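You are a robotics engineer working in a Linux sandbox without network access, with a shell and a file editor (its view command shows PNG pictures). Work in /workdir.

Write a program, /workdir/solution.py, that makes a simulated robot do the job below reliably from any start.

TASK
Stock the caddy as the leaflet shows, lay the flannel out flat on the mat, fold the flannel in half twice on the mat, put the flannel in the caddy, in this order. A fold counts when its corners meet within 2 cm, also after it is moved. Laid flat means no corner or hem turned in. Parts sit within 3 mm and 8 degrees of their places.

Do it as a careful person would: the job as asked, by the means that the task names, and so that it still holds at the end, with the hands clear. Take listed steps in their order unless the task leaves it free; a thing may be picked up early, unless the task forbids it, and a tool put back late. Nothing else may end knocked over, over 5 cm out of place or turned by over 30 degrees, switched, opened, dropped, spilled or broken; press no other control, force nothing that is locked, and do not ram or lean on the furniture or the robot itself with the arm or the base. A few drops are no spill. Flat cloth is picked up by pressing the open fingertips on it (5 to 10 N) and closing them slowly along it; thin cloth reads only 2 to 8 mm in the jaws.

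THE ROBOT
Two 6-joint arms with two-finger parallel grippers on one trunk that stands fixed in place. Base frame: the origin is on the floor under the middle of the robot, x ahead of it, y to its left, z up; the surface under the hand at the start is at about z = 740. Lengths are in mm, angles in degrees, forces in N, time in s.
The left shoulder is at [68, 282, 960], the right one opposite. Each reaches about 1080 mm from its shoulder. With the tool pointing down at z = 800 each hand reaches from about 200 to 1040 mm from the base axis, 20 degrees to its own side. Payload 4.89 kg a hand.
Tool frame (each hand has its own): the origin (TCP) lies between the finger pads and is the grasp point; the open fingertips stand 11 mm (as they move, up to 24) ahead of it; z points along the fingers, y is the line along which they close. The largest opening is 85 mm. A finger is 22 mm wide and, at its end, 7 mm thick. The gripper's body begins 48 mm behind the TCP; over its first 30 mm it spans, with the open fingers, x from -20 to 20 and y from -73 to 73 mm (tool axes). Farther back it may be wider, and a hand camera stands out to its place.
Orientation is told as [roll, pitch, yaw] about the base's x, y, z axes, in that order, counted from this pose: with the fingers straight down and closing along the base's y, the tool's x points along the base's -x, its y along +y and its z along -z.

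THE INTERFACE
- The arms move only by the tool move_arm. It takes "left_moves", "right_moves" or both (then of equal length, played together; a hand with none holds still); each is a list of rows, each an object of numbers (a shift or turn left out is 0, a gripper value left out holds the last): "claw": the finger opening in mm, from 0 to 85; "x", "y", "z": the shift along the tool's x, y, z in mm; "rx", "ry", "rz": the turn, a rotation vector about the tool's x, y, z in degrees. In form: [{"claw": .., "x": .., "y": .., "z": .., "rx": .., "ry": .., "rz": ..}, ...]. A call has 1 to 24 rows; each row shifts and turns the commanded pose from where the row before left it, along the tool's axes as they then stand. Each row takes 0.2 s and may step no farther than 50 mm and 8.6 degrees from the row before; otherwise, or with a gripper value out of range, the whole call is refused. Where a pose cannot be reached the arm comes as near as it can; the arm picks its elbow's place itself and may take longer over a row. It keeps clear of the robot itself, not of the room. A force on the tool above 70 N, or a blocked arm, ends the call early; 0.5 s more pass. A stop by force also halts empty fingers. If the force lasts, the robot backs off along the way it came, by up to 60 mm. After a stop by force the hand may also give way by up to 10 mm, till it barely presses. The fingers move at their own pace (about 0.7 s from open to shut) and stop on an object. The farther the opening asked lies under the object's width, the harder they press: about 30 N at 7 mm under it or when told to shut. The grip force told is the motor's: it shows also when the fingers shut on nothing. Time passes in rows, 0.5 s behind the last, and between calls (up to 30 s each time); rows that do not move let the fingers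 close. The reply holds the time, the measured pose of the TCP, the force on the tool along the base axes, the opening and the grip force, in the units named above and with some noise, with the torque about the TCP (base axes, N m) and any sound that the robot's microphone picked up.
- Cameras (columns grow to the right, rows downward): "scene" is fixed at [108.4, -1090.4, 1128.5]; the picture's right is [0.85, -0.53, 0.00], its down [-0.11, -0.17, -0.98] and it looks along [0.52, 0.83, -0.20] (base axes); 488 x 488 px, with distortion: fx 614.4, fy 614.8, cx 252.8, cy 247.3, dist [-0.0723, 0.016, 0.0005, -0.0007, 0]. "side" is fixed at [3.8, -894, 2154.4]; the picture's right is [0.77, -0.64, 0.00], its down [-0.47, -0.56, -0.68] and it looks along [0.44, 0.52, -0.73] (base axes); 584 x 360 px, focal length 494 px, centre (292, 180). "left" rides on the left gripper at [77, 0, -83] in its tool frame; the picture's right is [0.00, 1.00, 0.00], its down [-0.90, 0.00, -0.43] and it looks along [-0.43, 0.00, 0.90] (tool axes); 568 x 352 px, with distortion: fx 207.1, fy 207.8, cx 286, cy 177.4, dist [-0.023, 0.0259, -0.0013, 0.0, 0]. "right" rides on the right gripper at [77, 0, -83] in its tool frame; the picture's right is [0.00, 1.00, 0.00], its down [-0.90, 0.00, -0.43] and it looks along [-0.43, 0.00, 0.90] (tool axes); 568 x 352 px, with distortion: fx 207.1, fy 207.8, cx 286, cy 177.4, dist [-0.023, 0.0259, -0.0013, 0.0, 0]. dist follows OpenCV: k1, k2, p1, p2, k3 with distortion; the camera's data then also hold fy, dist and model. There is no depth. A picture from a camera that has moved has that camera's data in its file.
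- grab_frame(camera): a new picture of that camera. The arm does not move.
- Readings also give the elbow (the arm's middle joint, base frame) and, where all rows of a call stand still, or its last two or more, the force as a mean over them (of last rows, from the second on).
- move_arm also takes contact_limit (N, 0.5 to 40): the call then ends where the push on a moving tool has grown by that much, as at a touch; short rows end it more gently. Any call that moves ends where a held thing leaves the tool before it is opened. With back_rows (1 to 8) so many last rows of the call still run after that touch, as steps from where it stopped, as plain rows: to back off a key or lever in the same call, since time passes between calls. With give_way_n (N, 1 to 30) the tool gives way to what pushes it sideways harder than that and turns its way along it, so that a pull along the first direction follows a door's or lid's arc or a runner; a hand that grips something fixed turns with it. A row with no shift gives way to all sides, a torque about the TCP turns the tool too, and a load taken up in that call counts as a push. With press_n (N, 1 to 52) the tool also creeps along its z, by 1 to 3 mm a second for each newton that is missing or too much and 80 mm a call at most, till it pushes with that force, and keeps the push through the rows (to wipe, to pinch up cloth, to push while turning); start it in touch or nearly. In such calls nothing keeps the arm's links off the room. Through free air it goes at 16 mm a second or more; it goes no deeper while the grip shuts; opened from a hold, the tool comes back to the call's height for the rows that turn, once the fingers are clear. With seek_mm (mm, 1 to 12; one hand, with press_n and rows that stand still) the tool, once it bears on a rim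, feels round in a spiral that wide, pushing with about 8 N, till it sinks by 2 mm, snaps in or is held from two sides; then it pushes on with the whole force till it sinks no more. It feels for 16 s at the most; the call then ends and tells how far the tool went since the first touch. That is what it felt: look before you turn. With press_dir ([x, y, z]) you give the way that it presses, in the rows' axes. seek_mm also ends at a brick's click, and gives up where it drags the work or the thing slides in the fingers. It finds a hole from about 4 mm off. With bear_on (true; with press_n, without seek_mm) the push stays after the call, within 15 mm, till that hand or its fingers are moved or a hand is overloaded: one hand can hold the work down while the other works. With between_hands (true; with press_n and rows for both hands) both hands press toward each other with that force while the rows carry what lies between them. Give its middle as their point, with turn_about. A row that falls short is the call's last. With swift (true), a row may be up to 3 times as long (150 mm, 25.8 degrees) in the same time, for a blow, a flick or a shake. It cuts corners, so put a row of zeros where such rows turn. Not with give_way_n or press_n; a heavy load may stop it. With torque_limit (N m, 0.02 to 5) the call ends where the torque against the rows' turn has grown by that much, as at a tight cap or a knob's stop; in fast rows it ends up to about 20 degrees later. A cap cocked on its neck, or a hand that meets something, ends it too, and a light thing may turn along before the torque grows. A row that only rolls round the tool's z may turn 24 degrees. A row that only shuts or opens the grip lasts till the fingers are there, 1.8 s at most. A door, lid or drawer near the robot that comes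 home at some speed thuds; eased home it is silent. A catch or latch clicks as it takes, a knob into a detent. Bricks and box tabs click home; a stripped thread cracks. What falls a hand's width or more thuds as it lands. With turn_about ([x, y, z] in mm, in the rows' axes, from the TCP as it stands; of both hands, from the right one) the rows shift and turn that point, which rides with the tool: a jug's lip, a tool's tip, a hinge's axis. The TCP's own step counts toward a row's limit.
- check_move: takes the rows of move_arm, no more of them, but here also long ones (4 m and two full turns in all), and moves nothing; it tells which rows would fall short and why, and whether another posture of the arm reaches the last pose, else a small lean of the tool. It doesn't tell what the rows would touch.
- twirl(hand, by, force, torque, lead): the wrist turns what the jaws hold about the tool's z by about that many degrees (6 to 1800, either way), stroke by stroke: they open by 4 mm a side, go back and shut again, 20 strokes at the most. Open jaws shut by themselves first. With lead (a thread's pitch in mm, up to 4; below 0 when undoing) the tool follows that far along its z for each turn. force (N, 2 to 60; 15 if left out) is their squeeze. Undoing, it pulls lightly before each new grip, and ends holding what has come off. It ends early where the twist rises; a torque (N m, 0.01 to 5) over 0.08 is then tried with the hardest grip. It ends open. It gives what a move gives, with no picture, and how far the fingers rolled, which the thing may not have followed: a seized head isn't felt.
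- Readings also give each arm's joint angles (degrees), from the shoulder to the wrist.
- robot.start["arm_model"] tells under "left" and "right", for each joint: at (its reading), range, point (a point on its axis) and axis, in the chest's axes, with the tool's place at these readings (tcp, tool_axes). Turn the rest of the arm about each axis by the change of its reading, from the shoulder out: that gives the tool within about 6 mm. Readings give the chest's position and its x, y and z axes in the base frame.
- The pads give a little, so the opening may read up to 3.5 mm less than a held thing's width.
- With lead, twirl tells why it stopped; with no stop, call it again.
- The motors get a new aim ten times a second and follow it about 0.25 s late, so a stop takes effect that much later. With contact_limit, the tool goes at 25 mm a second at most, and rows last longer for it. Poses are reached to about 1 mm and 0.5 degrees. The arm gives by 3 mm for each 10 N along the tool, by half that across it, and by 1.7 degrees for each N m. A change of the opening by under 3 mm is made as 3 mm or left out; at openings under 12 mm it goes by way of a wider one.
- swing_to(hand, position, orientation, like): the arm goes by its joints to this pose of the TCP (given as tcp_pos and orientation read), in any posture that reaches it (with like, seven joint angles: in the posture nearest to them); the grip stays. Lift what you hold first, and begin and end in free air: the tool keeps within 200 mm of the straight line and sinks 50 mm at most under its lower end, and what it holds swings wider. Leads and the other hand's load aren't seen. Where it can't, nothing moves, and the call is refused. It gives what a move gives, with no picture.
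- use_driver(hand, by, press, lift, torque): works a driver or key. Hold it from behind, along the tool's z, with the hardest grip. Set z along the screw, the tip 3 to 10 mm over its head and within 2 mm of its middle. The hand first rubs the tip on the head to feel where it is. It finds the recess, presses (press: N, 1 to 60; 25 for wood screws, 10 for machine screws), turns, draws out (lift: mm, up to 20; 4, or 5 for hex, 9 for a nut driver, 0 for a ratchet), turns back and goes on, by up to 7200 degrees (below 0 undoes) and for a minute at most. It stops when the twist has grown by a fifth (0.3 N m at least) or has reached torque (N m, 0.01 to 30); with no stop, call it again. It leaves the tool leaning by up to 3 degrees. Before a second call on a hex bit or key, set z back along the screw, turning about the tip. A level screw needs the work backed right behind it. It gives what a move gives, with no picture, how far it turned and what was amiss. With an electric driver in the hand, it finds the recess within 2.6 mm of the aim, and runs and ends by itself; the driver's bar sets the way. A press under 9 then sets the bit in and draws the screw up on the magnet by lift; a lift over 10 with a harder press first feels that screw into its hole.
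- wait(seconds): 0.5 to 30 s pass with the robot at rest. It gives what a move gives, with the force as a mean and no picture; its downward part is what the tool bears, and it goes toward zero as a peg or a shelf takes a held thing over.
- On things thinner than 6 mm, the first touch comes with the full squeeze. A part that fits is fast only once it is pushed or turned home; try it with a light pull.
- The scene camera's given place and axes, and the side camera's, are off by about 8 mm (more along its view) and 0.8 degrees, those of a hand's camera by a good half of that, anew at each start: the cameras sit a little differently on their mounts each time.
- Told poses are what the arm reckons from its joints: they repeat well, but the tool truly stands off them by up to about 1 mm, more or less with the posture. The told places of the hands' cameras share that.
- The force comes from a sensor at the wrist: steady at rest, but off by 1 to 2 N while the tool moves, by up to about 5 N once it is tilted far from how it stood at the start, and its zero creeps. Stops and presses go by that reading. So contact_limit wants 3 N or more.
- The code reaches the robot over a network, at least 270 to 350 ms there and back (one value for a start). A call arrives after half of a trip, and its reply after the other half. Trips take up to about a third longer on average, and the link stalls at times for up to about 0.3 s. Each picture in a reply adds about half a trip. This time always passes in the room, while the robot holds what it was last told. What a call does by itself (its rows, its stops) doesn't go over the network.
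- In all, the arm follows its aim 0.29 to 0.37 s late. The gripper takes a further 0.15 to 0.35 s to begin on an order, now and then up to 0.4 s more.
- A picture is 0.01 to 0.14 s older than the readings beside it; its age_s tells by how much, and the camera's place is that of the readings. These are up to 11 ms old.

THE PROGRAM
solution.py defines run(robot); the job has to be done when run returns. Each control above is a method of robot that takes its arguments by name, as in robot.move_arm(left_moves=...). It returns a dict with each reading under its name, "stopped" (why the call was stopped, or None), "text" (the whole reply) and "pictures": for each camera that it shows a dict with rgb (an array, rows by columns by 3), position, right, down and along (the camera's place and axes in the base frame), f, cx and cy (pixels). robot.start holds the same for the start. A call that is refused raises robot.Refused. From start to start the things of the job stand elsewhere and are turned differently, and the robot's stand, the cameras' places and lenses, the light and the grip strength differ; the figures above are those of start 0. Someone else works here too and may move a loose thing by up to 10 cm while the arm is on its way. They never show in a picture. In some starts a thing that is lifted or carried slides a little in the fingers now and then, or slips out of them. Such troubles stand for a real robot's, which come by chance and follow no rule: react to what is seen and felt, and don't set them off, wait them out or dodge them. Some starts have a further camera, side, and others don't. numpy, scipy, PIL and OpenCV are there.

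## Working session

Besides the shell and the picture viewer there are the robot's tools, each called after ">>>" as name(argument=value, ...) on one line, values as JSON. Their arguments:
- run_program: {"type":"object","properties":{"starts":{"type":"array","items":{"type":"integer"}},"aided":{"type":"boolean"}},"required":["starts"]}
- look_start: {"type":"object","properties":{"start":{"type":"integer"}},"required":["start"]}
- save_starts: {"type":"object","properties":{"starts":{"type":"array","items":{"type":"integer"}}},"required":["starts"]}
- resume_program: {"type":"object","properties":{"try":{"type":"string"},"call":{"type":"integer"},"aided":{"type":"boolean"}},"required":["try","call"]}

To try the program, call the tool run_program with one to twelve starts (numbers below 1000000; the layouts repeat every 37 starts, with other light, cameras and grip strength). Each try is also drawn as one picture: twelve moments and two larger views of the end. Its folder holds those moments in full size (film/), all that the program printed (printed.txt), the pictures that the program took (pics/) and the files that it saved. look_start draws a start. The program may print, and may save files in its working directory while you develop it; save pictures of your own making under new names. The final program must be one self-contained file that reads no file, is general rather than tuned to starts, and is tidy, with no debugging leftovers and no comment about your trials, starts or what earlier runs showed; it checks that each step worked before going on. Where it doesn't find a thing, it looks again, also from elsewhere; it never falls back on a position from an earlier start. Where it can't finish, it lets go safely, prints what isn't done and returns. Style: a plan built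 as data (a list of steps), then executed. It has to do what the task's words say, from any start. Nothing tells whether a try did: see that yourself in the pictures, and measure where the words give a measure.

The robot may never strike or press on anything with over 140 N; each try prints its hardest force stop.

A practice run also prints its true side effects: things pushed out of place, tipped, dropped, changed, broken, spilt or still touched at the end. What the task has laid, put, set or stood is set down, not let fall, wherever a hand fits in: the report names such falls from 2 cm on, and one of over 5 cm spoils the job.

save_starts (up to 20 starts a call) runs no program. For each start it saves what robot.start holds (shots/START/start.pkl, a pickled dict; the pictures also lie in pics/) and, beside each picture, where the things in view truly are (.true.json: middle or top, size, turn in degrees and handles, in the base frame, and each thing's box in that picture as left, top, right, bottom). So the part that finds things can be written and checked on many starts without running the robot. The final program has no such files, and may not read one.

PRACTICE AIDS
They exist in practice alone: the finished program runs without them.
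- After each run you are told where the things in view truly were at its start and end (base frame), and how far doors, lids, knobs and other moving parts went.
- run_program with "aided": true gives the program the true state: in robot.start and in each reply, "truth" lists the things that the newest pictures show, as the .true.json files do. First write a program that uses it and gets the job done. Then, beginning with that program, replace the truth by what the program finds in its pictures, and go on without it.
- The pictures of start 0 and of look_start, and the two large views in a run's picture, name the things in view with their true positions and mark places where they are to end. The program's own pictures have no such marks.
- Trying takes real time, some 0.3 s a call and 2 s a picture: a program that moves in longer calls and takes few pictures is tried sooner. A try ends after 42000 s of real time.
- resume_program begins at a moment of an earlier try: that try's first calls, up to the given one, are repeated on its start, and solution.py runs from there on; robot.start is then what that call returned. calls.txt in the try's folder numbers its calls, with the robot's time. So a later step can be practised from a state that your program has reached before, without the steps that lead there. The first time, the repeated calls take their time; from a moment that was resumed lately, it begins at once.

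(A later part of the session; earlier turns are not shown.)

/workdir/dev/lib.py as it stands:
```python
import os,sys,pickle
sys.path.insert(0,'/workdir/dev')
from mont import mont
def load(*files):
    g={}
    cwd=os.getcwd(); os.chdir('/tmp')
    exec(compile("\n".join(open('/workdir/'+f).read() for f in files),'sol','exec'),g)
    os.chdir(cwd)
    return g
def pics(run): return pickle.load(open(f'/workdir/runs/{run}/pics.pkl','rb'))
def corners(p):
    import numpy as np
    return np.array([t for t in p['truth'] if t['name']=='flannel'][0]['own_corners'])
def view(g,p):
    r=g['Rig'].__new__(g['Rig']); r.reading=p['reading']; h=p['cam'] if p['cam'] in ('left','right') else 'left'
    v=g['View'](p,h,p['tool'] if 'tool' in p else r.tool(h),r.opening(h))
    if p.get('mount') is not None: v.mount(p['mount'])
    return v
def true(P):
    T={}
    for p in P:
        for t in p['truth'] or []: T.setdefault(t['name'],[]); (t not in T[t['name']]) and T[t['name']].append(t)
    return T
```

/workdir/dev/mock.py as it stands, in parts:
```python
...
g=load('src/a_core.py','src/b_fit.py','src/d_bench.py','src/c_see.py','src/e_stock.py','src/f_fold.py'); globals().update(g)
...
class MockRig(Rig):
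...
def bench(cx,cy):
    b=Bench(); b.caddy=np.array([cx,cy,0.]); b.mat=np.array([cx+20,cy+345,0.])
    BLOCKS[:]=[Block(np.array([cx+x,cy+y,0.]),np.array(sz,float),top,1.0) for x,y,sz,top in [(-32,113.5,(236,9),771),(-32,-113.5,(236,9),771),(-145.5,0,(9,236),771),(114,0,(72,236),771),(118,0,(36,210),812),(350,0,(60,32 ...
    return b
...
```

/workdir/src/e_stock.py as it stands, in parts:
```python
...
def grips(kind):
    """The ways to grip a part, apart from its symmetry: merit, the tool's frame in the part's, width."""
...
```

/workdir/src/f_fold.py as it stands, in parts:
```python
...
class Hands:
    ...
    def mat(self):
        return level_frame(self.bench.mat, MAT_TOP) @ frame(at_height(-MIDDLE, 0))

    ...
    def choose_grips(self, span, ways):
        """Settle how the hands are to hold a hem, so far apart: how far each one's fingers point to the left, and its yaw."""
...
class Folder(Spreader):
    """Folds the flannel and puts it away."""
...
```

```bash
cd /workdir; cat src/d_bench.py; cat dev/ls.py dev/lo.py dev/t55.py dev/t73.py
```

```text
# ---------------------------------------------------------------- the things

TABLE = 740.0
MAT_SIZE, MAT_TOP = (376.0, 396.0), TABLE + 2
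CADDY_SIZE, WALL_TOP, RACK_TOP, PIN_TOP = (300.0, 236.0), TABLE + 31, TABLE + 27.7, TABLE + 48
TRAY_MIDDLE, TRAY_FLOOR, SOCKET_FLOOR = (-32.0, 0.0), TABLE + 6, TABLE + 8
SLOTS = [(118.0, 94.0), (118.0, 58.0), (118.0, 22.0)]
PINS = [(118.0, -14.0), (118.0, -48.0)]
RECESS = (118.0, -90.0)
WOOD = (0.32, -0.43)
TABS = [(u + end, v) for u, v in SLOTS for end in (-22.5, 22.5)]


def caddy_shape(spacing):
    tray = prism(rectangle((-32, 0), (236, 236), 0.2), TABLE, WALL_TOP, spacing)
    rack = prism(rectangle((118, 0), (64, 236), 0.2), TABLE, RACK_TOP, spacing)
    return np.vstack([tray[tray[:, 0] < 80], rack[rack[:, 0] > 92]])


MAT_SHAPE = prism(rectangle((0, 0), MAT_SIZE, 6), TABLE, MAT_TOP, 20)
CADDY_SHAPE = caddy_shape(14)
RACK_SHAPE = np.vstack([caddy_shape(6), marking(circle(38.4) + RECESS, RACK_TOP)]
                       + [marking(rectangle(tab, (7, 22), 0.2), RACK_TOP) for tab in TABS])
STANCES = (np.eye(3), turn_matrix("y", 90), turn_matrix("z", 90) @ turn_matrix("x", 90))
LABEL_HALF, LID, BEVEL = 73.0, 10.0, 0.25


class Kind(NamedTuple):
    """A sort of part. Its frame lies in its middle, with z upward when it stands; its tone is relative to the table's."""
    name: str
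    size: tuple
    tone: tuple
    seat_level: float

    @property
    def round(self):
        return self.size[0] == self.size[1]

    @property
    def core(self):
        """The stretch of its axis that has the tone."""
        return (self.size[2] / 2 - LID if self is POT else -self.size[2] / 2), self.size[2] / 2

    def extent(self, stance):
        return np.abs(STANCES[stance] @ self.size)

    def frame(self, place, level, stance=0):
        return level_frame(place, level + self.extent(stance)[2] / 2) @ frame(np.zeros(3), STANCES[stance])

    def block_round(self, own):
        """The upright box round a part that has this frame."""
        yaw = bearing(own[:, np.argmin(np.abs(own[2, :3]))])
        size = np.abs(turn_matrix("z", -yaw) @ own[:3, :3]) @ self.size
        return Block(at_height(own[:, 3], yaw), size[:2], own[2, 3] + size[2] / 2, 1.0, own[2, 3] - size[2] / 2)

    @lru_cache
    def shape(self):
        outline = circle(self.size[0]) if self.round else rectangle((0, 0), self.size[:2], 1.5)
        shape = prism(outline, *self.core, 4.5, crease=True)
        if self is POT:
            seam = shape[:, 8] == -1
            shape[seam, 6:9], shape[seam, 12] = shape[seam, 9:12], True
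            body = prism(0.98 * outline, -self.size[2] / 2, self.core[0], 4.5)
            shape = np.vstack([shape, body[body[:, 8] != 1]])
        shape[:, :3] -= BEVEL * np.abs(shape[:, 8:9]) * (shape[:, 6:9] + shape[:, 9:12])
        return shape


STICKS = (Kind("red stick", (30.0, 20.0, 62.0), (0.87, -0.24, -0.47), SOCKET_FLOOR),
          Kind("green stick", (30.0, 20.0, 62.0), (-0.21, -0.55, 0.15), SOCKET_FLOOR),
          Kind("white stick", (30.0, 20.0, 62.0), (0.18, -0.16, 0.65), SOCKET_FLOOR))
DRUM = Kind("felt drum", (26.0, 26.0, 28.0), (0.21, -0.29, 0.54), RACK_TOP)
POT = Kind("polish pot", (36.0, 36.0, 48.0), (0.18, -0.16, -0.55), SOCKET_FLOOR)


class Part:
    """A part: its kind, its seat in the caddy's frame, and where and how it was last seen at rest."""

    def __init__(self, kind, seat):
        self.kind, self.seat, self.seated = kind, seat, False
        self.place, self.level, self.stance = None, TABLE, 0

    @property
    def frame(self):
        return self.kind.frame(self.place, self.level, self.stance)

    @property
    def block(self):
        size = self.kind.extent(self.stance)
        rounding = size[0] / 2 if self.kind.round and self.stance == 0 else 0.0
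        return Block(self.place, size[:2] - 2 * rounding, self.level + size[2], rounding)


# ---------------------------------------------------------------- seeing the things

def likeness(tones, wanted, shade=0.0):
    """How like the wanted tone the tones are (0 to 1); they may be darker by the shade."""
    misses = tones - wanted
    misses[..., 2] -= np.clip(misses[..., 2], -shade, 0)
    return np.exp(-0.5 * ((misses / (np.array([0.06, 0.06, 0.25]) + 0.12 * np.abs(wanted))) ** 2).sum(axis=-1))


def grid(middle, half, cell, z):
    x, y = np.meshgrid(*[c + np.arange(-h, h + 1e-6, cell) for c, h in zip(middle[:2], half)], indexing="ij")
    return np.dstack([x, y, np.full_like(x, z)])


def layers(views, images, points, blocks=()):
    """What each view's image shows at a two-dimensional array of points; NaN where it does not see them."""
    return np.array([np.where(in_sight(view, points, blocks), view.sample(image, points), np.nan) for view, image in zip(views, images)])


def mean_seen(values, axis=None):
    return np.nansum(values, axis=axis) / (np.isfinite(values).sum(axis=axis) + 0.3)


def contrast(image, inner, outer):
    return cv2.filter2D(image, -1, inner / inner.sum() - outer / outer.sum(), borderType=cv2.BORDER_REPLICATE)


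def bare_table(views):
    """For each view, the silhouette of all that hides the blue table top."""
    points, silhouettes = grid((800, 50), (200, 550), 8.0, TABLE), []
    for own in ([view for view in views if view.hand == hand] for hand in HANDS):
        blues = [view.tones[..., 1] - view.tones[..., 0] for view in own]
        level = np.percentile(np.concatenate([view.sample(blue, points)[view.shows(points)] for view, blue in zip(own, blues)]), 92)
        silhouettes += [Silhouette(view, (blue - level + 0.3) / 0.18) for view, blue in zip(own, blues)]
    return silhouettes


def footprint(views, size):
    """The rough place of a rectangle of this size that hides the table top; None if there is none."""
    points, plain = grid((850, 100), (380, 700), 4.0, TABLE), bare_table(views)
    bare = np.sort(np.nan_to_num(layers(plain, [view.outside for view in plain], points)), axis=0)[-2]
    best = (0.4, None)
    for yaw in np.arange(-30.0, 31.0, 2.0):
        gap = Block(np.array([0, 0, yaw]), size, 0).gap(grid((0, 0), (280, 280), 4.0, 0))
        score = contrast(bare, np.abs(gap - 6) < 7, np.abs(gap + 14) < 13)
        if score.max() > best[0]:
            best = (score.max(), at_height(points.reshape(-1, 3)[score.argmax()], yaw))
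    log("footprint", *best)  #D
    return best[1]


def calibrate(views, fingers, mat, caddy):
    """How both cameras sit on their mounts, and the exact places of mat and caddy; None if the pictures do not fit."""
    plain = bare_table(views)
    pads = [(view, view.pads(), np.eye(4)) for view in fingers]

    def sights(values, pictures):
        for view in pictures + fingers:
            view.mount(values[:12].reshape(2, 6)[HANDS.index(view.hand)])
        things = (MAT_SHAPE, level_frame(values[12:15])), (CADDY_SHAPE, level_frame(values[15:]))
        return [(view, *thing) for view in pictures for thing in things]

    spread = [4, 4, 6, 0.5, 0.5, 0.5] * 2 + [10, 10, 3] * 2
    values, _ = fit(lambda trial: sights(trial, plain), np.r_[np.zeros(12), mat, caddy], spread, (20, 12, 6))
    values, _ = fit(lambda trial: sights(trial, views), values, spread, (4, 3))
    values, quality = fit(lambda trial: sights(trial, views) + pads, values, spread, (6, 4, 2.5, 2))
    log("calibration", quality, np.round(values, 2).tolist())  #D
    return (dict(zip(HANDS, values[:12].reshape(2, 6))), values[12:15], values[15:]) if quality > 0.75 else None


class Bench:
    """What is known of the things on the table."""

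    def __init__(self):
        self.mat = self.caddy = None
        self.table_tones = {}
        self.parts = []

    def colours(self, view):
        return view.tones - self.table_tones[view.hand]

    def in_caddy(self, spot):
        return at_height(placed(spot, self.caddy), self.caddy[2])

    def level(self, points):
        """The height of the surface under the points."""
        gaps = [Block(place, size, 0).gap(points) for place, size in ((self.caddy, CADDY_SIZE), (self.mat, MAT_SIZE))]
        return np.select([gaps[0] < 0, gaps[1] < 0], [TRAY_FLOOR, MAT_TOP], TABLE)

    def caddy_blocks(self):
        walls = [((u, 0), (9, 236)) for u in (-145.5, 81.5)] + [((-32, v), (236, 9)) for v in (-113.5, 113.5)]
        return [Block(self.in_caddy((118, 0)), (64, 236), RACK_TOP)] + [Block(self.in_caddy(spot), size, WALL_TOP) for spot, size in walls]

    def part_blocks(self, without):
        return [part.block for part in self.parts if part is not without and part.place is not None]

    def blocks(self, without):
        """What stands in the way of this part."""
        pins = [Block(self.in_caddy(pin), (0, 0), PIN_TOP, 3) for pin in PINS if pin != without.seat]
        return self.caddy_blocks() + pins + self.part_blocks(without)

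    def learn_table(self, views):
        points = grid(self.caddy, (160, 500), 6.0, TABLE)
        for hand in HANDS:
            seen = np.vstack([view.sample(view.tones, points)[view.shows(points)] for view in views if view.hand == hand])
            blue = seen[:, 1] - seen[:, 0]
            self.table_tones[hand] = np.median(seen[blue > np.percentile(blue, 95) - 0.2], axis=0)

    def read_rack(self, views):
        """List the parts in the leaflet's order, each stick with the slot that is marked in its colour."""
        points = np.insert(placed(TABS, self.caddy), 2, RACK_TOP, axis=1).reshape(3, 2, 3)
        marks = np.column_stack([np.nanmedian(layers(views, [self.colours(view)[..., k] for view in views], points), axis=(0, 2)) for k in (0, 1)])
        slots, kinds = optimize.linear_sum_assignment(norm(marks[:, None] - np.array([kind.tone[:2] for kind in STICKS])))
        self.parts = [Part(STICKS[kind], SLOTS[slot]) for slot, kind in zip(slots, kinds)] + [Part(DRUM, pin) for pin in PINS] + [Part(POT, RECESS)]

    def refit_caddy(self, views, blocks, guess=None, near=None):
        """Fit the caddy where it was last seen, or at the guess; with near, only by its edges round that spot of it."""
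        place = self.caddy if guess is None else guess
        shape = RACK_SHAPE if near is None else RACK_SHAPE[norm(RACK_SHAPE[:, :2] - near) < 105]
        woods = [Silhouette(view, (norm(self.colours(view)[..., :2] - WOOD) - 0.1) / 0.16) for view in views]
        for pictures, spread, searches in ((woods, (6, 6, 2), (14, 8, 4)), (views, (2, 2, 0.5), (2.5, 2))):
            p0, q0 = place, locals().get("quality")  #D
            place, quality = fit(lambda trial: [(view, shape, level_frame(trial)) for view in pictures], place, spread, searches, blocks)
        log("caddy", q0, quality, np.round(place, 2).tolist(), (p0 - self.caddy)[:2], (place - p0)[:2])  #D
        if quality > 0.5:
            self.caddy = place
            for part in self.parts:
                if part.seated:
                    part.place = self.in_caddy(part.seat)
        return quality > 0.5

    def match(self, part, views, place, stance, search=5):
        """Fit the part near the place: how well outline and colour agree (0 to 1), the place and the level."""
        kind, blocks = part.kind, self.blocks(part)
        level = part.level if part.seated else float(self.level(place))
        spread = (6, 6, 1e-3 if kind.round and stance == 0 else 30)
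        place, quality = fit(lambda trial: [(view, kind.shape(), kind.frame(trial, level, stance)) for view in views],
                             place, spread, (search, 3, 2), blocks)
        inside = [(x, y, kind.core[1] - z) for x in (-7, 7) for y in (-6, 6) for z in (2, 0.3 * np.ptp(kind.core))]
        points = carried(kind.frame(place, level, stance), [inside])
        colour = mean_seen(layers(views, [likeness(self.colours(view), kind.tone, 0.6) for view in views], points, blocks))
        log("   match", kind.name, stance, quality, colour, np.round(place, 1).tolist())  #D
        return quality * (colour > 0.3), place, level

    def refit(self, part, views):
        """Bring the part's place up to date; False if it is not seen there."""
        quality, place, _ = self.match(part, views, part.place, part.stance)
        if quality > 0.55:
            part.place = place
        return quality > 0.55

    def read_label(self, pot, views):
        """Turn the standing pot's frame so that its label faces along -x."""
        angles = np.arange(0.0, 360.0, 2.0)
        rim = np.insert(heading(angles).T, 2, 0, axis=1)
        points = pot.frame[:3, 3] + rim * pot.kind.size[0] / 2 + np.array([-3.0, 3.0, 9.0])[:, None, None] * UP
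        white = layers(views, [likeness(self.colours(view), STICKS[2].tone, 0.7) for view in views], points, self.blocks(pot))
        toward = np.array([view.position for view in views])[:, None, None] - points
        weights = np.clip((toward * rim).sum(axis=-1) / norm(toward) - 0.15, 0, 1) / norm(toward) ** 2
        votes = np.nansum(weights * (np.minimum(white, 0.6) - 0.3), axis=(0, 1))
        scores = (np.abs(wrap(angles[:, None] - angles)) < LABEL_HALF) @ votes
        pot.place[2] = wrap(bearing(heading(angles) @ np.exp((scores - scores.max()) / np.abs(votes).max())) + 180)
        log("   label", pot.place[2])  #D

    def candidates(self, part, views, points, stance):
        """The places among the points where the part's colour fills the room that it would take up, best first."""
        kind, size, solid = part.kind, part.kind.extent(stance), [Block(self.caddy, CADDY_SIZE, RACK_TOP)]
        if stance == 0:
            heights = size[2] / 2 + np.linspace(max(kind.core[0] + 2, 10 - size[2] / 2), kind.core[1] - 2, 2 + 2 * (size[2] > 50))
        else:
            heights, size = size[2] * np.array([0.4, 0.8]), np.array([np.ptp(kind.core), size[1]])
        level, images = self.level(points), [likeness(self.colours(view), kind.tone, 0.6) for view in views]
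        filled = np.mean([mean_seen(layers(views, images, points + (level + z)[..., None] * UP, self.caddy_blocks()[:1]), 0) for z in heights], axis=0)
        bare = layers(views, [likeness(self.colours(view), np.zeros(3), 0.8) for view in views], points + TABLE * UP, solid)
        free = np.maximum(np.nan_to_num(bare).max(axis=0), 0.6 * (level > TABLE))
        taken = np.any([block.gap(points) < 6 for block in self.caddy_blocks() + self.part_blocks(part)], axis=0)
        found, round_about = [], kind.round and stance == 0
        for yaw in np.arange(0.0, 1.0 if round_about else 180.0, 22.5):
            shape = Block(np.array([0, 0, yaw]), *(((0, 0), 0, size[0] / 2) if round_about else (size[:2], 0)))
            gap = shape.gap(grid((0, 0), (51, 51), 3.0, 0))
            ring = np.abs(gap - 11) < 5
            score = contrast(filled, gap < 0, ring) * np.clip(cv2.filter2D(free, -1, ring / ring.sum()) / 0.3 - 0.8, 0, 1) * ~taken
            peaks = (score == ndimage.maximum_filter(score, 11)) & (score > 0.12)
            found += [(value, at_height(point, yaw)) for value, point in zip(score[peaks], points[peaks])]
        best = []
        for value, place in sorted(found, key=lambda item: -item[0]):
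            if all(norm((place - other)[:2]) > 20 for other in best) and len(best) < 3:
                best.append(place)
                log("   candidate", kind.name, stance, value, place)  #D
        return best

    def search(self, part, views, middle, half):
        """Look for the part, standing or lying, in this stretch of the table; False if it is not there."""
        kind, points, best = part.kind, grid(middle, half, 3.0, 0.0), (0.55,)
        for stance in range(2 if kind.round else 3):
            for spot in self.candidates(part, views, points, stance):
                middle = at_height(spot, TABLE + 25)
                nearest = sorted(views, key=lambda view: norm(view.position - middle) + 1e3 * (not view.shows(middle)))[:4]
                turns = (0, 180) if stance and kind is POT else (0,) if kind.round or stance else (0, 45, 90, 135)
                for yaw in spot[2] + np.array(turns):
                    guess = at_height(spot[:2] - np.mean(kind.core) * heading(yaw) * (stance > 0), yaw)
                    best = max(best, (*self.match(part, nearest, guess, stance), stance), key=lambda result: result[0])
                if best[0] > 0.8:
                    break
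            if best[0] > 0.8:
                break
        if len(best) > 1:
            _, part.place, part.level, part.stance = best
        return len(best) > 1
# spreading story: one line per decision, with the true corners at that overview
import sys,re,numpy as np
for run in sys.argv[1:]:
    L=open(f'/workdir/runs/{run}/log.txt').read().split('\n'); cal=[l for l in L if l.startswith('calibration')][-1]; mat=np.array(eval(cal[cal.index('['):]))[12:14]-[188,198]
    print('==',run); on=False; acts=[]; t=0; c=None
    def flush():
        if acts: print('        ',' '.join(acts)); acts.clear()
    for l in L:
        if l.startswith('   t '): t=float(l.split()[1]); continue
        if l.startswith('STEP lay'): on=True
        if not on: continue
        if l.startswith('   pic') and '[[' in l:
            c=np.array(eval(l[l.index('[['):l.index(']]')+2]),float)-[*mat,742]; op=l.split()[-1]; pic=l.split()[1]; continue
        w=l.split(' ')[0]
        if w in('HEM','FLAT?','FOLDED'):
            if w=='HEM' and last=='FLAT?': last=w; continue
            flush(); d=c[[((c-c.mean(0))[:,:2]@v).argmax() for v in ([-1,-1],[1,-1],[1,1],[-1,1])]] if float(op)>0.6 else c
            print('%4d p%-3s'%(t,pic),' '.join('%4d,%4d,%3d|'%tuple(x) for x in d),op,re.sub(r' +',' ',re.sub(r'\[\[.*','',l))[:75])
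        elif w=='LAY': acts.append(l.split()[1])
        elif w=='HOLDS': acts.append('h'+re.sub(r' +',',',re.sub(r'\[.*','',l[6:]).strip()).replace('faces,','F').replace('left,','L').replace('right,','R'))
        elif w=='MISHAP': acts.append('!'+'<'.join(x.split(':')[0] for x in l[7:].split(' < ')[1:]))
        elif w in('LOST','IRON','SHORT','FETCH'): acts.append(w)
        elif w=='TAIL': acts.append('T%d'%float(l.split()[-1]))
        elif w=='STEP': acts.append('['+l[5:9]+']')
        if w: last=w
    flush()
# overhang story of each fling: measured ends (x), true near corners (past brink, z), grip, outcome
import sys,re,numpy as np
for run in sys.argv[1:]:
    L=open(f'/workdir/runs/{run}/log.txt').read().split('\n'); cal=[l for l in L if l.startswith('calibration')][-1]; mat=np.array(eval(cal[cal.index('['):]))[12:14]-[188,198]
    seq=[]; c=None; hold=None; fl=False
    for l in L:
        if l.startswith('   pic') and '[[' in l: c=np.array(eval(l[l.index('[['):l.index(']]')+2]),float)-[*mat,740]
        elif l.startswith('OVERVIEW') and not fl: seq=[]
        elif l.startswith('ENDS'):
            v=list(map(float,re.findall(r'-?\d+\.?\d*',l))); n=c[np.argsort(c[:,0])[:2]]; n=n[np.argsort(n[:,1])]
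            seq.append('%4d,%4d'%(-25.5-v[0],-25.5-v[2])); tr='%3d,%3d %3d,%3d'%(-25.5-n[0,0],n[0,2],-25.5-n[1,0],n[1,2])
        elif l.startswith('HOLDS faces'): hold=l.split()[2:4][::-1]
        elif l.startswith('LAY fling'): fl=True
        elif fl and l.startswith(('FLAT?','HEM')):
            fl=False; v=list(map(float,re.findall(r'-?\d+\.?\d*',l)))
            res='min %3d  near %4.1f %4.1f far %4.1f %4.1f'%(min(v[1:5]),v[6],v[9],v[7],v[8]) if l[0]=='F' else 'BAD'
            print('%-7s'%run.replace('_start','/'),'%-42s'%' >'.join(seq),'|',tr,'| %4s %4s |'%tuple(hold),res); seq=[]
from mock import *
g['where']=lambda: print(traceback.format_exc())
Tip.refound=lambda s,o: s; Tip.squared=lambda s,o: s.point
R=lambda x,y,a,b: poly([(x,y),(x+a,y),(x+a,y+b),(x,y+b)])
g['outline_in']=lambda *a: R(-80,-80,160,160)
for cxy in [(813,-40),(813,60),(763,-140),(763,60),(813,-90),(763,-40)]:
    rig=MockRig(); b=bench(*cxy); f=Folder(rig,b)
    outs=[]; last=[None]
    def outline(h,s,half):
        if half==460: last[0]=outs.pop(0); return last[0]
        if half==230: return R(s[0]-2,35,300,310) if last[0][:,1].max()>300 else last[0]
        if half==110: return R(s[0],s[1],10,10)
        if half==130: return R(13,40,155,155)
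        return R(-45.5,35,310,310)
    f.outline=outline
    rig.q['left']=f.reaching("left",(140,180,360),0.0); rig.q['right']=CLEAR.copy(); rig.aim=dict(rig.q)
    outs[:]=[R(30,35,220,310),R(20,35,310,310),R(20,35,310,310), R(-49,52,310,158),R(-47,55,158,158)]
    print(cxy); f.spread(); f.fold_once(); f.fold_again(); f.stow()
    f.fetch(R(56,-227,160,160))
    for p,a in (((335,345),225),((335,36),135),((20,36),45),((20,345),-45)): rig.q['left']=f.reaching('left',(140,180,360),0.0); rig.q['right']=CLEAR.copy(); rig.aim=dict(rig.q); f.iron("left",np.array([p,(177,190)],float),0)
    show(rig)
    print('   t',round(rig.reading['t']))
from mock import *
exec(compile(open('/workdir/dev/'+sys.argv[1]).read(),'sol','exec'),g)
g['where']=lambda: print(traceback.format_exc())
Tip.refound=lambda s,o: s; Tip.squared=lambda s,o: s.point
R=lambda x,y,a,b: poly([(x,y),(x+a,y),(x+a,y+b),(x,y+b)])
g['outline_in']=lambda *a: R(-80,-80,160,160)
for cxy in [(813,60),(763,-140),(813,-90)]:
    rig=MockRig(); b=bench(*cxy); f=Folder(rig,b)
    outs=[]; last=[None]
    def outline(h,s,half):
        if half==460: last[0]=outs.pop(0); return last[0]
        if half==230: return last[0]
        if half==110: return R(s[0],s[1],10,10)
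        return R(-45.5,35,310,310)
    f.outline=outline
    rig.q['left']=f.reaching("left",(140,180,360),0.0); rig.q['right']=CLEAR.copy(); rig.aim=dict(rig.q)
    outs[:]=[R(-49,52,310,158),R(BRINK-g['CREASE_OVERHANG'],55,158,158)]
    print(cxy); f.corners=square_of(f.overview()); f.fold_again(); g['stow'](f)
    show(rig)
    print('   t',round(rig.reading['t']))
```

```bash
cd /workdir; ls; ls tries 2>/dev/null | tail -40; python dev/ls.py 053_start5 053_start10 | head -150
```

```text
__pycache__
dev
pics
runs
shots
solution.py
src
start0
v
== 053_start5
         [lay ]
 255 p59   225, 265, 10|  151, 211,  1|  114, 102,  1|  189, 145,  1| 0.16 HEM 155.15 0.17 8.36
         hL3.3 T291 hL3.3 T395 hR4.4 triangle hL3.3 edge
 421 p68    32, 277,  6|  152,  -7, -1|  235,  39, 27|  246, 306,  1| 0.54 HEM 295.41 0.57 17.46
         hR8.9 hL2.2 edge
 472 p71    70,  43, 21|  230,  57,  4|  219, 360, 10|   45, 340, 13| 0.73 HEM 302.93 0.76 7.54
         hF9.2,1.9 fling
 569 p81    15,  40, 13|  325,  74, 14|  296, 386,  3|   36, 348,  1| 0.95 FLAT? 0.99 [323.8 314.6 279.3 318.5] 4.73 [10.2 0.3 1.9 1.5]
         hR3.3 hL3.3 edge
 611 p84    76,  46,  3|  228,  48, 23|  235, 323,  2|   84, 358,  5| 0.67 HEM 309.56 0.7 4.18
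         hF2.2,4.4 fling
 683 p92    16,  41,  9|  327,  30,  1|  323, 336,  1|   15, 347,  4| 0.98 FLAT? 1.01 [299. 314. 318.7 316.4] 2.46 [ 0.8 6.5 11.4 5.2]
         hR8.5 hL2.2 edge
 725 p95    27,  57, 16|  210,  49, 14|  220, 351, 18|   66, 358, 14| 0.75 HEM 305.01 0.78 8.06
         hF4.1,1.9 fling
 811 p104   15,  36, 13|  324,  60, 10|  300, 373,  1|    9, 337,  9| 0.95 FLAT? 0.99 [321.4 313.8 283.6 316.9] 3.39 [6.9 3.2 3.5 3.1]
         hR3.7 hL3.0 edge
 862 p107   72,  33,  8|  221,  40, 17|  223, 338,  3|   66, 347,  6| 0.7 HEM 313.34 0.73 5.0
         hF1.9,3.0 fling
 960 p117   11,  45,  1|  299,   4,  1|  325, 317,  1|   19, 352,  7| 0.97 FLAT? 1.0 [296.7 316.7 315.4 314.1] 3.42 [0.6 6.3 5.9 6.7]
         hR0.0 hR3.0 hL2.2 edge
1024 p121   61,  31, 14|  223,  37,  2|  228, 345, 10|   73, 338, 15| 0.74 HEM 308.92 0.76 9.78
         SHORT !fling<take_by_faces<overhang<slide<go
1092 p126  -47,  40,-17|  111,  54,  2|   71, 358,  5|  -25, 328, -1| 0.63 HEM 291.06 0.64 8.26
         hL3.7 T356 hL3.3 T411 hR2.2 triangle hL3.0 edge
== 053_start10
         [lay ]
 281 p65   168, 304,  1|  104, 237,  1|   66, 114,  1|  168, 198,  1| 0.18 HEM 169.87 0.18 12.09
         hL3.7 T367 hL3.7 T430 hR2.2 triangle hL1.5 edge
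 440 p74    49,  33,  1|  260,  52,  9|  255, 355,  9|   37, 333, 19| 0.69 HEM 300.35 0.71 8.32
         hF1.9,8.5 fling
 525 p83    20,  47,  1|  307,  18,  1|  323, 333,  5|   15, 350, 13| 0.99 FLAT? 1.01 [311.2 313. 313.9 314.4] 6.91 [13.6 4.1 2.9 1.4]
         hR2.2 hL2.2 edge
 576 p86    52,  30,  3|  244,  40, 13|  234, 348,  2|   47, 342,  8| 0.74 HEM 311.49 0.77 4.41
         hF1.9,1.9 fling
 648 p94    10,  33,  4|  302,  45, 19|  319, 342,  1|   13, 349,  7| 0.95 FLAT? 1.0 [324.1 315.3 284.2 315. ] 10.32 [ 2. 18.9 0.3 1. ]
         hR3.0 hL0.0 hL2.2 edge
 713 p98    69,  -6, -1|  199,  53,  4|  231, 348, 22|   12, 302,  1| 0.76 HEM 308.77 0.8 7.55
         hF3.0,10.4 fling
 798 p107   22,  36,  1|  307,  18,  2|  322, 336,  1|   16, 348,  1| 0.95 FLAT? 0.99 [297.9 313. 301.5 316.3] 3.29 [1. 3.4 2. 2.2]
         hR1.9 hL3.0 edge
 852 p110   47,  51,  4|  249,  42,  5|  241, 354,  3|   61, 367,  5| 0.74 HEM 312.43 0.77 3.89
         hF1.5,9.6 fling
 929 p118   10,  34, 10|  309,  29, 21|  331, 338, 12|   20, 349,  4| 0.99 FLAT? 1.03 [317.3 315.9 314.5 313.5] 1.89 [0.9 8.9 1.7 1.1]
         IRON IRON IRON
 962 p119   10,  32,  5|  309,  29, 21|  333, 338,  9|   19, 349,  4| 0.99 FLAT? 1.04 [319.1 315.7 313.6 313.6] 1.94 [ 2. 10.6 1.2 0.6]
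         [fold] hF1.9,1.9 !fold_once [lay ]
1081 p133  190, 199,  2|  214, 110,  2|  194, 203,  4|   78, 122, 28| 0.21 HEM 81.52 0.22 10.71
         hL3.7 T253 hL2.2 T411 hR2.2 triangle hL4.1 edge
```

```bash
cd /workdir; python dev/lo.py $(ls runs | grep -E '^05[23]_start[0-9]+$'); grep -n "def iron" -A22 dev/f_fold_v14.txt | head -60
```

```text
052/1    -47, -61 >  17,  15 >  23,  21            |  16, -9  17, -1 |  1.9  1.6 | min 299  near  2.5  1.1 far  9.5 15.3
052/10   -70, -42 >  18,  27                       |   2,  6  15,-20 |  1.5  1.9 | min 309  near 13.6  3.1 far  5.3  8.3
052/11   -56, -58 >  16,  21                       |  13,  1  15,  8 |  1.6  2.0 | min 309  near  2.1  0.7 far  4.0  0.6
052/14   -82, -63 >  26,  24                       |  15,-11  20, -5 | 10.0  1.9 | min 313  near  0.4  3.0 far  1.3  5.0
052/19   -87, -74 >  19,  25                       |   2, 14  23, -4 |  1.7  2.0 | min 300  near 20.3  1.8 far 11.4 13.6
052/24  -151, -67 >  34,  21 >  30,  26 >  27,  27 |  18, -6  24,-10 |  1.9  1.6 | min 310  near  2.0  2.8 far  3.2  7.3
052/25   -76, -63 >  17,  19                       |  16,  1  23, -3 |  1.5  1.5 | min 311  near  1.1  2.1 far  4.2  1.9
052/3    -67, -72 >  21,  22                       |  12,-10  20,  3 |  1.6  2.4 | min 311  near  0.1  3.1 far  6.6  8.6
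052/4   -160, -82 >  41,  24 >  38,  23 >  43,  22 >  42,  22 |  18,-35  14, -5 |  3.6  2.0 | min 277  near  1.5 18.5 far  1.6  7.4
052/4   -103, -88 >  16,  14 >  24,  20            |  15,-10  19,  6 |  8.8  1.6 | min 308  near  3.5  2.1 far  5.1  6.1
052/4    -87, -68 >  19,  22                       |  12,-11  21,  6 |  2.0  2.4 | min 312  near 13.1  0.9 far  2.0  9.4
052/6    -57, -52 >  18,  18                       |  14, -5  15,  1 |  2.8  8.1 | min 310  near  4.1  1.0 far  0.8  1.0
052/7    -46, -55 >  27,  15 >  20,  19            |  15, -5  17,  2 |  2.1  1.5 | min 313  near  3.1  0.8 far  1.1 16.7
053/1    -69, -67 >   9,  10 >  16,  17            |   9, -2  18,  1 |  1.6  1.9 | min 296  near  1.8  3.1 far  7.1 12.2
053/1    -71, -89 >  11,   6 >  21,  18            |  18, -3  17, 19 |  1.9  1.9 | min 309  near  3.7  1.5 far  3.2  0.9
053/10   -74, -54 >  -9,  18 >  32,  25 >  26,  26 |   2,-15  14, 15 |  8.5  1.9 | min 311  near 13.6  1.4 far  4.1  2.9
053/10   -77, -75 >  11,  13 >  21,  19            |  17,  1  16,  6 |  1.9  1.9 | min 284  near  2.0  1.0 far 18.9  0.3
053/10   -88, -41 > -16,  24 >  30,  25 >  26,  25 |   2,-13  14, -8 | 10.4  3.0 | min 297  near  1.0  2.2 far  3.4  2.0
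053/10   -73, -85 >   9,   7 >  23,  21            |  19, -3  17, -2 |  9.6  1.5 | min 313  near  0.9  1.1 far  8.9  1.7
053/13   -63, -42 >  10,  22 >  15,  23 >  19,  23 |  11, -5  20,  4 |  1.6  2.1 | min 310  near  1.6  2.4 far  1.1  4.3
053/19   -55, -49 >  25,  24                       |  17, -5  21, -4 |  1.7  1.7 | min 311  near  0.9  2.1 far  0.3  7.4
053/19   -48, -54 >  26,  12 >  21,  19            |  18,  1  14, -3 |  2.0  2.0 | min 309  near  1.5  4.2 far  1.2  0.4
053/2    -80, -29 >   0,  23 >  20,  25            |   8, -7  19, -1 |  1.7  7.1 | min 308  near  2.3  1.7 far  1.6  7.3
053/20   -84, -85 >  10,  12 >  20,  18            |  14, -7  11, -2 |  1.9  1.9 | min 307  near  0.7  8.1 far 10.3  1.6
053/20   -93, -76 >  14,  35 >  26,  24            |  18, -6  24,  1 |  1.9  3.2 | min 308  near  3.7  2.3 far  1.5  5.6
053/24   -86, -87 >  11,  37 >  22,  25            |  18, -3  19,-15 |  9.6  1.9 | min 307  near  2.2  2.1 far  9.9  1.9
053/24  -108, -84 >   4,  14 >  15,  21 >  15,  22 >  32,  24 |  20,  3  21, -2 |  2.6  1.9 | min 301  near  0.7  6.3 far  1.2  0.6
053/25   -83, -51 >   0,  20 >  21,  24            |   8,-11  22, -5 |  1.5  2.0 | min 308  near 10.5  1.9 far 17.9 12.6
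053/25   -68, -73 >  -7,  12 >  28,  16 >  25,  36 >  23,  29 |  21,-18  21, -1 |  6.5  2.0 | min 313  near  2.3  0.9 far 10.6  3.7
053/25   -95, -90 >  12,  10 >  18,  22            |   0,  1  14, -5 |  1.5  1.5 | min 283  near  8.9  4.4 far  4.5  8.5
053/25   -68, -75 >   0,  39 >  25,  35 >  25,  32 >  24,  32 |  15,-20  12,-22 |  2.4  2.7 | min 299  near  2.5  0.4 far 10.6  3.5
053/25   -89, -89 >  33,  17 >  32,  22 >  27,  21 |   2, -8  11, -5 |  2.4  1.5 | min 313  near 14.2  2.7 far  1.4 13.2
053/25  -122, -94 >  -9,  50 >  28,  53 >  19,  40 >  20,  38 |  11,-18  27,-15 |  2.0  2.4 | min 300  near  2.5  0.3 far 12.7  2.5
053/4   -113, -70 >   2,   9 >  15,  19 >  21,  20 |  16,  3  19, -4 |  1.6  2.0 | min 309  near  1.5  0.4 far  3.8 10.6
053/4    -66, -66 >  11,  13 >  19,  19            |  19,  0   1,  1 |  2.0  2.0 | min 310  near  2.6 11.9 far  0.5  3.0
053/4    -68, -79 >  13,  11 >  17,  22            |  11,  7  22, -6 |  1.6  2.0 | min 311  near  5.3  1.2 far  3.6  7.4
053/5    -80, -78 >  13,  39 >  24,  38 >  24,  39 >  22,  40 |  10, 18  17,-38 |  1.9  9.2 | min 279  near 10.2  1.5 far  0.3  1.9
053/5   -102,-110 >  13,  11 >  19,  20            |   7, -5  20,  0 |  4.4  2.2 | min 299  near  0.8  5.2 far  6.5 11.4
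053/5    -51, -84 >  15,  -8 >  21,  35 >  21,  19 |  20, -1  20,-17 |  1.9  4.1 | min 283  near  6.9  3.1 far  3.2  3.5
053/5    -97, -93 >  -3,  11 >   4,  18 >  34,  22 >  25,  23 |   8,-23  16,  1 |  3.0  1.9 | min 296  near  0.6  6.7 far  6.3  5.9
053/6    -40, -66 >  28,   6 >  19,  19            |  16, -6   4, 17 |  2.1  2.1 | min 311  near  2.4  1.4 far  3.6 13.4
053/6    -91, -82 >  12,  12 >  18,  19            |  16, 10  17,  2 |  1.6  2.1 | min 314  near  1.6  1.5 far  3.9  4.2
139:    def iron(self, hand, tip, level=0.0, turned=0.0):
140-        """Press the crease out of a corner with the shut fingertips.
141-
142-        A corner that is turned under by so much is unrolled inward and drawn back; below zero, it is turned over and unrolled outward."""
143-        rig, depth = self.rig, 10 + abs(turned)
144-
145-        def at(inward, rise):
146-            return self.reaching(hand, at_height(tip.inside(depth + inward), level + rise), wrap(tip.inward, 180), FINGERTIPS)
147-
148-        above, below = (-6, 6) if turned > 0 else (10, 0)
149-        self.go({hand: [at_least(rig.aim[hand], 850), at(above, 80), at(above, 32)]}, claw={hand: 0})
150-        self.go({hand: [at(below, 7)]}, step=12)
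151-        rig.grip({hand: [0] * 4}, press_n=IRON_FORCE, press_dir=downward(rig.aim[hand]))
152-        if turned:
153-            start, inward = rig.aim[hand], self.mat[:3, :2] @ heading(tip.inward)
154-            ways = (2 * turned + 8, -4) if turned > 0 else (2 * turned,)
155-            self.go({hand: [shifted(start, way * inward) for way in ways]}, step=8, press_n=WIPE_FORCE, press_dir=downward(start))
156-        self.go({hand: [shifted(rig.aim[hand], 50 * UP)]}, step=25)
157-
158-    def let_go(self, hands):
159-        """Press the pinched corners on the ground and open the fingers on them, which draws the pinch out again."""
160-        rig = self.rig
161-        rig.grip({hand: [0, 0, 0, 0, 18, 18, 32, 32, 42, 42, 50] for hand in hands}, press_n=4.0, press_dir=downward(rig.aim[hands[0]]))
```

```bash
cd /workdir; for r in $(ls runs | grep -E '^05[23]_start[0-9]+$'); do echo "$r: $(awk '/^STEP fold the flannel in half [0-9]/{f=1} /^STEP fold the flannel in half again|^STEP lay/{f=0} f&&/^(ENDS|HOLDS faces|FOLDED|MISHAP|LOWER)/{printf "%s | ", substr($0,1,60)}' runs/$r/log.txt | tr -s ' ')"; done
```

```text
052_start1: 
052_start10: 
052_start11: ENDS [-21.5 38.9] [-22.5 349.9] | ENDS [-45.5 41.4] [-46.5 350.4] | HOLDS faces 2.0 1.6 [19.5 18.5] | LOWER [-58.5 58. ] [265. 53.] [np.float64(6.0), np.float64 | LOWER [-40.2 60. ] [277.9 60. ] [np.float64(1.4), np.float | LOWER [-48.4 59. ] [272.6 58. ] [np.float64(3.2), np.float | FOLDED [311. 157. 318.5 156.4] [3.6 5. 4. 4. ] [[-40.0, | 
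052_start14: ENDS [-20.5 38.4] [-20.5 350.4] | ENDS [-43.5 39.4] [-48.5 348.4] | HOLDS faces 1.9 9.2 [21.5 16.5] | LOWER [-58.5 60. ] [264.5 46. ] [np.float64(6.0), np.float | LOWER [-43.2 55. ] [275.9 47. ] [np.float64(3.0), np.float | FOLDED [321. 160.2 314.5 158. ] [6.6 6.6 3.6 2.7] [[-42.0, | 
052_start19: 
052_start2: 
052_start24: ENDS [-23.5 33.9] [-18.5 346.9] | ENDS [-45.5 34.4] [-44.5 344.4] | HOLDS faces 1.9 1.9 [17.5 18.5] | LOWER [-48.5 60. ] [270.5 55. ] [np.float64(3.6), np.float | FOLDED [316.1 159.3 316. 157. ] [3. 4. 3.9 3.5] [[-45.0, | 
052_start25: ENDS [-22.5 34.5] [-22.5 347.5] | ENDS [-43.5 36. ] [-45.5 347. ] | HOLDS faces 2.0 1.5 [18.5 16.5] | LOWER [-41.5 53. ] [279.5 58. ] [np.float64(2.8), np.float | LOWER [-48.6 54. ] [274.4 56. ] [np.float64(2.8), np.float | FOLDED [311. 160.2 316.8 156.7] [4. 4.9 2.9 4.4] [[-41.0, | 
052_start3: ENDS [-21.5 37.6] [-20.5 351.6] | ENDS [-48.5 39.6] [-41.5 348.6] | ENDS [-48.5 39.6] [-41.5 349.1] | ENDS [-48.5 39.3] [-42.5 349.3] | HOLDS faces 1.6 2.4 [15.5 21.5] | LOWER [-57.5 55.5] [265.6 41. ] [np.float64(6.3), np.float | LOWER [-46. 55.] [274.1 44. ] [np.float64(4.0), np.float64 | FOLDED [319.5 159.5 316.2 158.7] [3.1 5.5 1.8 2.6] [[-42.0, | 
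052_start4: 
052_start6: ENDS [-21.5 37.4] [-21.5 348.4] | ENDS [-46.5 39.9] [-49.5 346.9] | HOLDS faces 7.6 2.1 [22.5 19.5] | LOWER [-42.5 57. ] [274.5 56. ] [np.float64(2.2), np.float | FOLDED [315.3 161.2 318.7 156.1] [3. 4.8 4.8 2.9] [[-40.0, | 
052_start7: ENDS [-23.5 35.1] [-20.5 348.1] | ENDS [-47.5 36.6] [-52.5 346.6] | HOLDS faces 2.1 1.5 [25.5 20.5] | LOWER [-41.5 49. ] [279.5 53. ] [np.float64(3.2), np.float | LOWER [-46.6 51. ] [276.4 54. ] [np.float64(4.5), np.float | FOLDED [319.1 161.2 315. 159.1] [4.7 4.1 2.5 4.7] [[-43.0, | 
053_start1: ENDS [-20.5 37.5] [-20.5 350.5] | ENDS [-42.5 40. ] [-43.5 348. ] | HOLDS faces 1.9 1.6 [16.5 15.5] | LOWER [-35.5 50. ] [280.5 56. ] [np.float64(4.2), np.float | LOWER [-50.7 51. ] [269.3 55. ] [np.float64(5.0), np.float | FOLDED [316.4 156.5 310.3 158.2] [4. 6.7 4. 4. ] [[-50.0, | 
053_start10: ENDS [-22.5 33.7] [-22.5 347.7] | ENDS [-44.5 35.7] [-43.5 346.7] | HOLDS faces 1.9 1.9 [16.5 17.5] | LOWER [-47.5 51. ] [274.5 46. ] [np.float64(13.9), np.floa | LOWER [-48.5 50.5] [273.5 45. ] [np.float64(14.0), np.floa | LOWER [-46.7 50. ] [275.4 47. ] [np.float64(14.2), np.floa | LOWER [-47.4 50.5] [274.6 46. ] [np.float64(14.3), np.floa | MISHAP run:1860 < fold_once:1764 | 
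053_start13: ENDS [-22.5 34.2] [-22.5 347.2] | ENDS [-37.5 34.7] [-46.5 343.2] | ENDS [-46.5 36. ] [-47.5 344. ] | HOLDS faces 2.1 2.8 [20.5 19.5] | LOWER [-54.5 61. ] [267.5 54. ] [np.float64(4.0), np.float | LOWER [-48.5 61. ] [274.5 57. ] [np.float64(3.2), np.float | FOLDED [316.9 159.4 316.5 157.9] [2.8 3.1 3.1 2.5] [[-43.0, | 
053_start14: 
053_start19: ENDS [-17.5 33.8] [-19.5 344.8] | ENDS [-44.5 35.3] [-48.5 343.3] | HOLDS faces 2.0 1.7 [21.5 17.5] | LOWER [-42. 51.5] [273.5 57. ] [np.float64(2.1), np.float | FOLDED [317.4 158.7 317. 156.4] [4.8 5. 5. 4.8] [[-42.0, | ENDS [-20.5 36.4] [-17.5 348.4] | ENDS [-42.5 36.4] [-45.5 345.4] | HOLDS faces 2.0 1.7 [18.5 15.5] | LOWER [-40.5 52. ] [278.5 56. ] [np.float64(4.1), np.float | LOWER [-47.5 53. ] [272.6 55. ] [np.float64(5.1), np.float | FOLDED [316.1 157.6 314.3 155.6] [3. 3.6 3.6 3.2] [[-44.0, | 
053_start2: ENDS [-21.5 40. ] [-22.5 349. ] | ENDS [-48.5 40.5] [-45.5 348.5] | HOLDS faces 2.1 1.7 [18.5 21.5] | LOWER [-42.5 47. ] [268.5 44. ] [np.float64(5.0), np.float | FOLDED [317.4 162. 316.6 155.9] [5.9 5.9 3.4 5.8] [[-43.0, | 
053_start20: ENDS [-19.5 37.5] [-10.5 345.5] | ENDS [-51.5 39.5] [-58.5 342. ] | ENDS [-44.5 35.7] [-57.5 342.7] | ENDS [-46.5 36.2] [-54.5 342.2] | ENDS [-46.5 36.2] [-52.5 342.2] | HOLDS faces 2.6 1.6 [25.5 19.5] | LOWER [-38.5 56. ] [279.6 61. ] [np.float64(5.0), np.float | LOWER [-52.2 61. ] [268.9 64. ] [np.float64(6.4), np.float | FOLDED [309.7 159.2 316.8 158.1] [5. 3.7 5.4 5.4] [[-42.0, | 
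053_start24: 
053_start25: 
053_start4: ENDS [-18.5 38.2] [-21.5 350.2] | ENDS [-42. 39.2] [-48.5 349.2] | HOLDS faces 2.0 1.6 [21.5 15. ] | LOWER [-45.5 55. ] [267.6 57. ] [np.float64(2.2), np.float | FOLDED [313.8 159. 317. 157.2] [4.2 4.7 4.7 2.4] [[-44.0, | 
053_start5: 
053_start6: ENDS [-22.5 34.1] [-22.5 348.1] | ENDS [-37.5 34.1] [-47.5 345.1] | ENDS [-64.5 42.1] [-60.5 342.6] | ENDS [-53.5 34.3] [-61.5 342.3] | ENDS [-43.5 34.3] [-57.5 342.3] | HOLDS faces 2.1 2.1 [30.5 16.5] | LOWER [-46.5 59. ] [275.8 57. ] [np.float64(3.0), np.float | FOLDED [317.2 158.4 319. 159.7] [3.2 2.8 2.8 3.2] [[-41.0, | 
```

```bash
cd /workdir/dev; cat mock.py | head -60; cat > t74.py <<'E'
from mock import *
for cxy in [(813,60),(813,10),(763,60),(813,-40),(763,10)]:
  for toe in (30,38):
    for dy in (0,-35):
      out=[]
      for hemx in (110,135,160):
        rig=MockRig(); b=bench(*cxy); f=Folder(rig,b)
        f.choose_grips(158-40,((-22.,90.),(toe,90.)))
        place=np.array([hemx-20,133+dy,0.]); need=None
        for pitch in range(-27,30,2):
            hem=f.mat@g['level_frame'](place)@g['frame']((0,0,19),g['turn_matrix']('y',-pitch))
            q=g['pose_of'](hem@f.grips['right'])
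            if g['Posture']('right',q).spare>4: need=pitch;break
        out.append(need)
      print(cxy,toe,dy,out)
E
python t74.py; cd ..; grep -h -E "^(LOWER|FOLDED|STACK|HOLDS)" runs/054*/log.txt | cut -c1-170
```

```text
# kinematic dry run of the cloth motions
from lib import *
import numpy as np, traceback
g=load('src/a_core.py','src/b_fit.py','src/d_bench.py','src/c_see.py','src/e_stock.py','src/f_fold.py'); globals().update(g)
g['log']=lambda *a: None
def bend(p):
    a=at_height(heading(p.azimuth),0); f=p.forearm_end-p.elbow; l=p.wrist-p.inner_wrist
    return np.degrees(np.arctan2(f@a,f[2]))%360+np.degrees(np.arctan2(l[2],l@a))
def balls(hand,q,opening):
    p=Posture(hand,q); A=tool_axes(q); out=[]
    def seg(a,b,r,n=8): out.extend([(*x,r) for x in np.linspace(a,b,n)])
    normal=at_height(heading(p.azimuth+90),0)*SIDE[hand]
    seg(shoulder(hand)-138*normal,p.elbow-138*normal,58,14); seg(p.elbow-138*normal,p.elbow,60,4); seg(p.elbow,p.forearm_end,45,14)
    seg(p.forearm_end+30*normal,p.inner_wrist,45,5); seg(p.inner_wrist,p.wrist,45,5); seg(p.wrist-30*A[:,2],q[:3]-100*A[:,2],44,6)
    seg(q[:3]+A@[84,-15,-90],q[:3]+A@[84,15,-90],26,2)
    for s in (1,-1): seg(q[:3]+A@[0,s*(opening/2+3),15],q[:3]+A@[0,s*(opening/4+32),-62],17,5)
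    return np.array(out)
class MockRig(Rig):
    def __init__(s):
        s.q={'left':pose((695,324,985)),'right':pose((628,-202,984))}; s.o=dict(left=85.,right=85.); s.aim=dict(s.q); s.reading={'t':0}; s.stats={}; s.robot=s
    def pose(s,hand,tool=None): return s.q[hand]
    def opening(s,h): return max(s.o[h],2.5)
    def force(s,h): return np.zeros(3)
    def look(s,c): return None
    def wait(s,seconds): pass
    def send(s,rows,**o):
        where='<'.join(f.name for f in traceback.extract_stack()[::-1] if f.filename=='sol' and f.name not in('move','go','carry','follow','grip'))
        n=len(list(rows.values())[0]); assert n<=24
        for k in range(n):
            for h,R in rows.items():
                r=R[k]; d=np.array([r.get(a,0) for a in 'xyz']); w=np.array([r.get(a,0) for a in('rx','ry','rz')])
                assert norm(d)<=50*(3 if o.get("swift") else 1) and norm(w)<=8.6*(3 if o.get("swift") else 1),(where,d,w)
                A=tool_axes(s.q[h]); q=pose_of(frame(s.q[h][:3]+A@d,A@Rotation.from_rotvec(w,degrees=True).as_matrix()))
                q[5]+=360*np.round((s.q[h][5]-q[5])/360); s.q[h]=q; s.o[h]=r.get('claw',s.o[h])
            a,b=(balls(h,s.q[h],s.o[h]) for h in HANDS)
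            gap=(norm(a[:,None,:3]-b[:,:3])-a[:,None,3]-b[:,3]).min()
            P=[Posture(h,s.q[h]) for h in HANDS]
            st=s.stats.setdefault(where,[1e9,1e9,0,1e9,0,0,1e9,1e9,0,1e9]); st[9]=min(st[9],*[norm((p.forearm_end-shoulder(h))[:2]) for p,h in zip(P,HANDS)]); st[8]=max(st[8],*map(bend,P)); pts=np.vstack([carried(frame(s.q[h][:3],tool_axes(s.q[h])),hand_points(s.o[h],0)) for h in HANDS]+[p.underside() for p in P]); st[6]=min(st[6],*[np.maximum(k.gap(pts),pts[:,2]-k.top).min() for k in BLOCKS]); st[7]=min(st[7],np.maximum(pts[:,2]-742,BLOCKS[0].place[0]+32+20-188-25.5-pts[:,0]).min()); st[0]=min(st[0],gap); st[1]=min(st[1],*[p.spare for p in P]); st[2]=max(st[2],*[abs(p.roll) for p in P]); st[3]=min(st[3],*[p.regular for p in P]); st[4]=max(st[4],*[norm(s.q[h][3:5]) for h in HANDS]); st[5]+=1
        s.reading['t']+=0.2*n+0.9
def poly(pts):
    pts=np.array(pts,float); return np.vstack([np.linspace(a,b,int(norm(a-b))) for a,b in zip(pts,np.roll(pts,-1,0))])
class B: pass
BLOCKS=[]
def bench(cx,cy):
    b=Bench(); b.caddy=np.array([cx,cy,0.]); b.mat=np.array([cx+20,cy+345,0.])
    BLOCKS[:]=[Block(np.array([cx+x,cy+y,0.]),np.array(sz,float),top,1.0) for x,y,sz,top in [(-32,113.5,(236,9),771),(-32,-113.5,(236,9),771),(-145.5,0,(9,236),771),(114,0,(72,236),771),(118,0,(36,210),812),(350,0,(60,320),1000)]]
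    return b
def show(rig):
    for k,v in rig.stats.items():
        if v[0]<30 or v[1]<3 or v[2]>165 or v[3]<0.35 or v[6]<8 or v[7]<0 or v[8]>268 or v[9]<208 or '-v' in sys.argv: print('  ',k,'gap %d spare %d roll %d reg %.2f lean %d rows %d caddy %d low %d bend %d body %d'%tuple(v))
(813, 60) 30 0 [-11, -3, 3]
(813, 60) 30 -35 [-17, -11, -5]
(813, 60) 38 0 [-17, -11, -3]
(813, 60) 38 -35 [-25, -17, -11]
(813, 10) 30 0 [-19, -13, -7]
(813, 10) 30 -35 [-25, -19, -13]
(813, 10) 38 0 [-27, -21, -13]
(813, 10) 38 -35 [-27, -27, -19]
(763, 60) 30 0 [-23, -17, -11]
(763, 60) 30 -35 [-27, -23, -17]
(763, 60) 38 0 [-27, -25, -17]
(763, 60) 38 -35 [-27, -27, -25]
(813, -40) 30 0 [-27, -21, -15]
(813, -40) 30 -35 [-27, -27, -21]
(813, -40) 38 0 [-27, -27, -21]
(813, -40) 38 -35 [-27, -27, -27]
(763, 10) 30 0 [-27, -27, -19]
(763, 10) 30 -35 [-27, -27, -25]
(763, 10) 38 0 [-27, -27, -27]
(763, 10) 38 -35 [-27, -27, -27]
HOLDS faces 2.3 2.3 [29. 28.]
LOWER [111.5  37.4] [116.5 196.4] [np.float64(1.0), np.float64(2.0)]
FOLDED [165.8 165.9 158.1 160.7] [9.5 9.5 2.7 3.8] [[-49.0, 40.0], [116.0, 30.0], [116.0, 195.0], [-42.0, 201.0]]
STACK Tip(point=array([116.5,  29.9]), inward=132.71412577219792)
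HOLDS left 3.7
HOLDS 3.7
HOLDS 3.7
HOLDS 3.7
FOLDED [150.8 152.  160.2 164.5] [3.4 2.9 6.6 6.6] [[-84.0, -68.0], [67.0, -68.0], [76.0, 84.0], [-84.0, 96.0]]
FOLDED [154.4 153.6 157.6 163.8] [4.1 4.  5.2 5.2] [[-86.0, -68.0], [68.0, -69.0], [75.0, 84.0], [-82.0, 96.0]]
```

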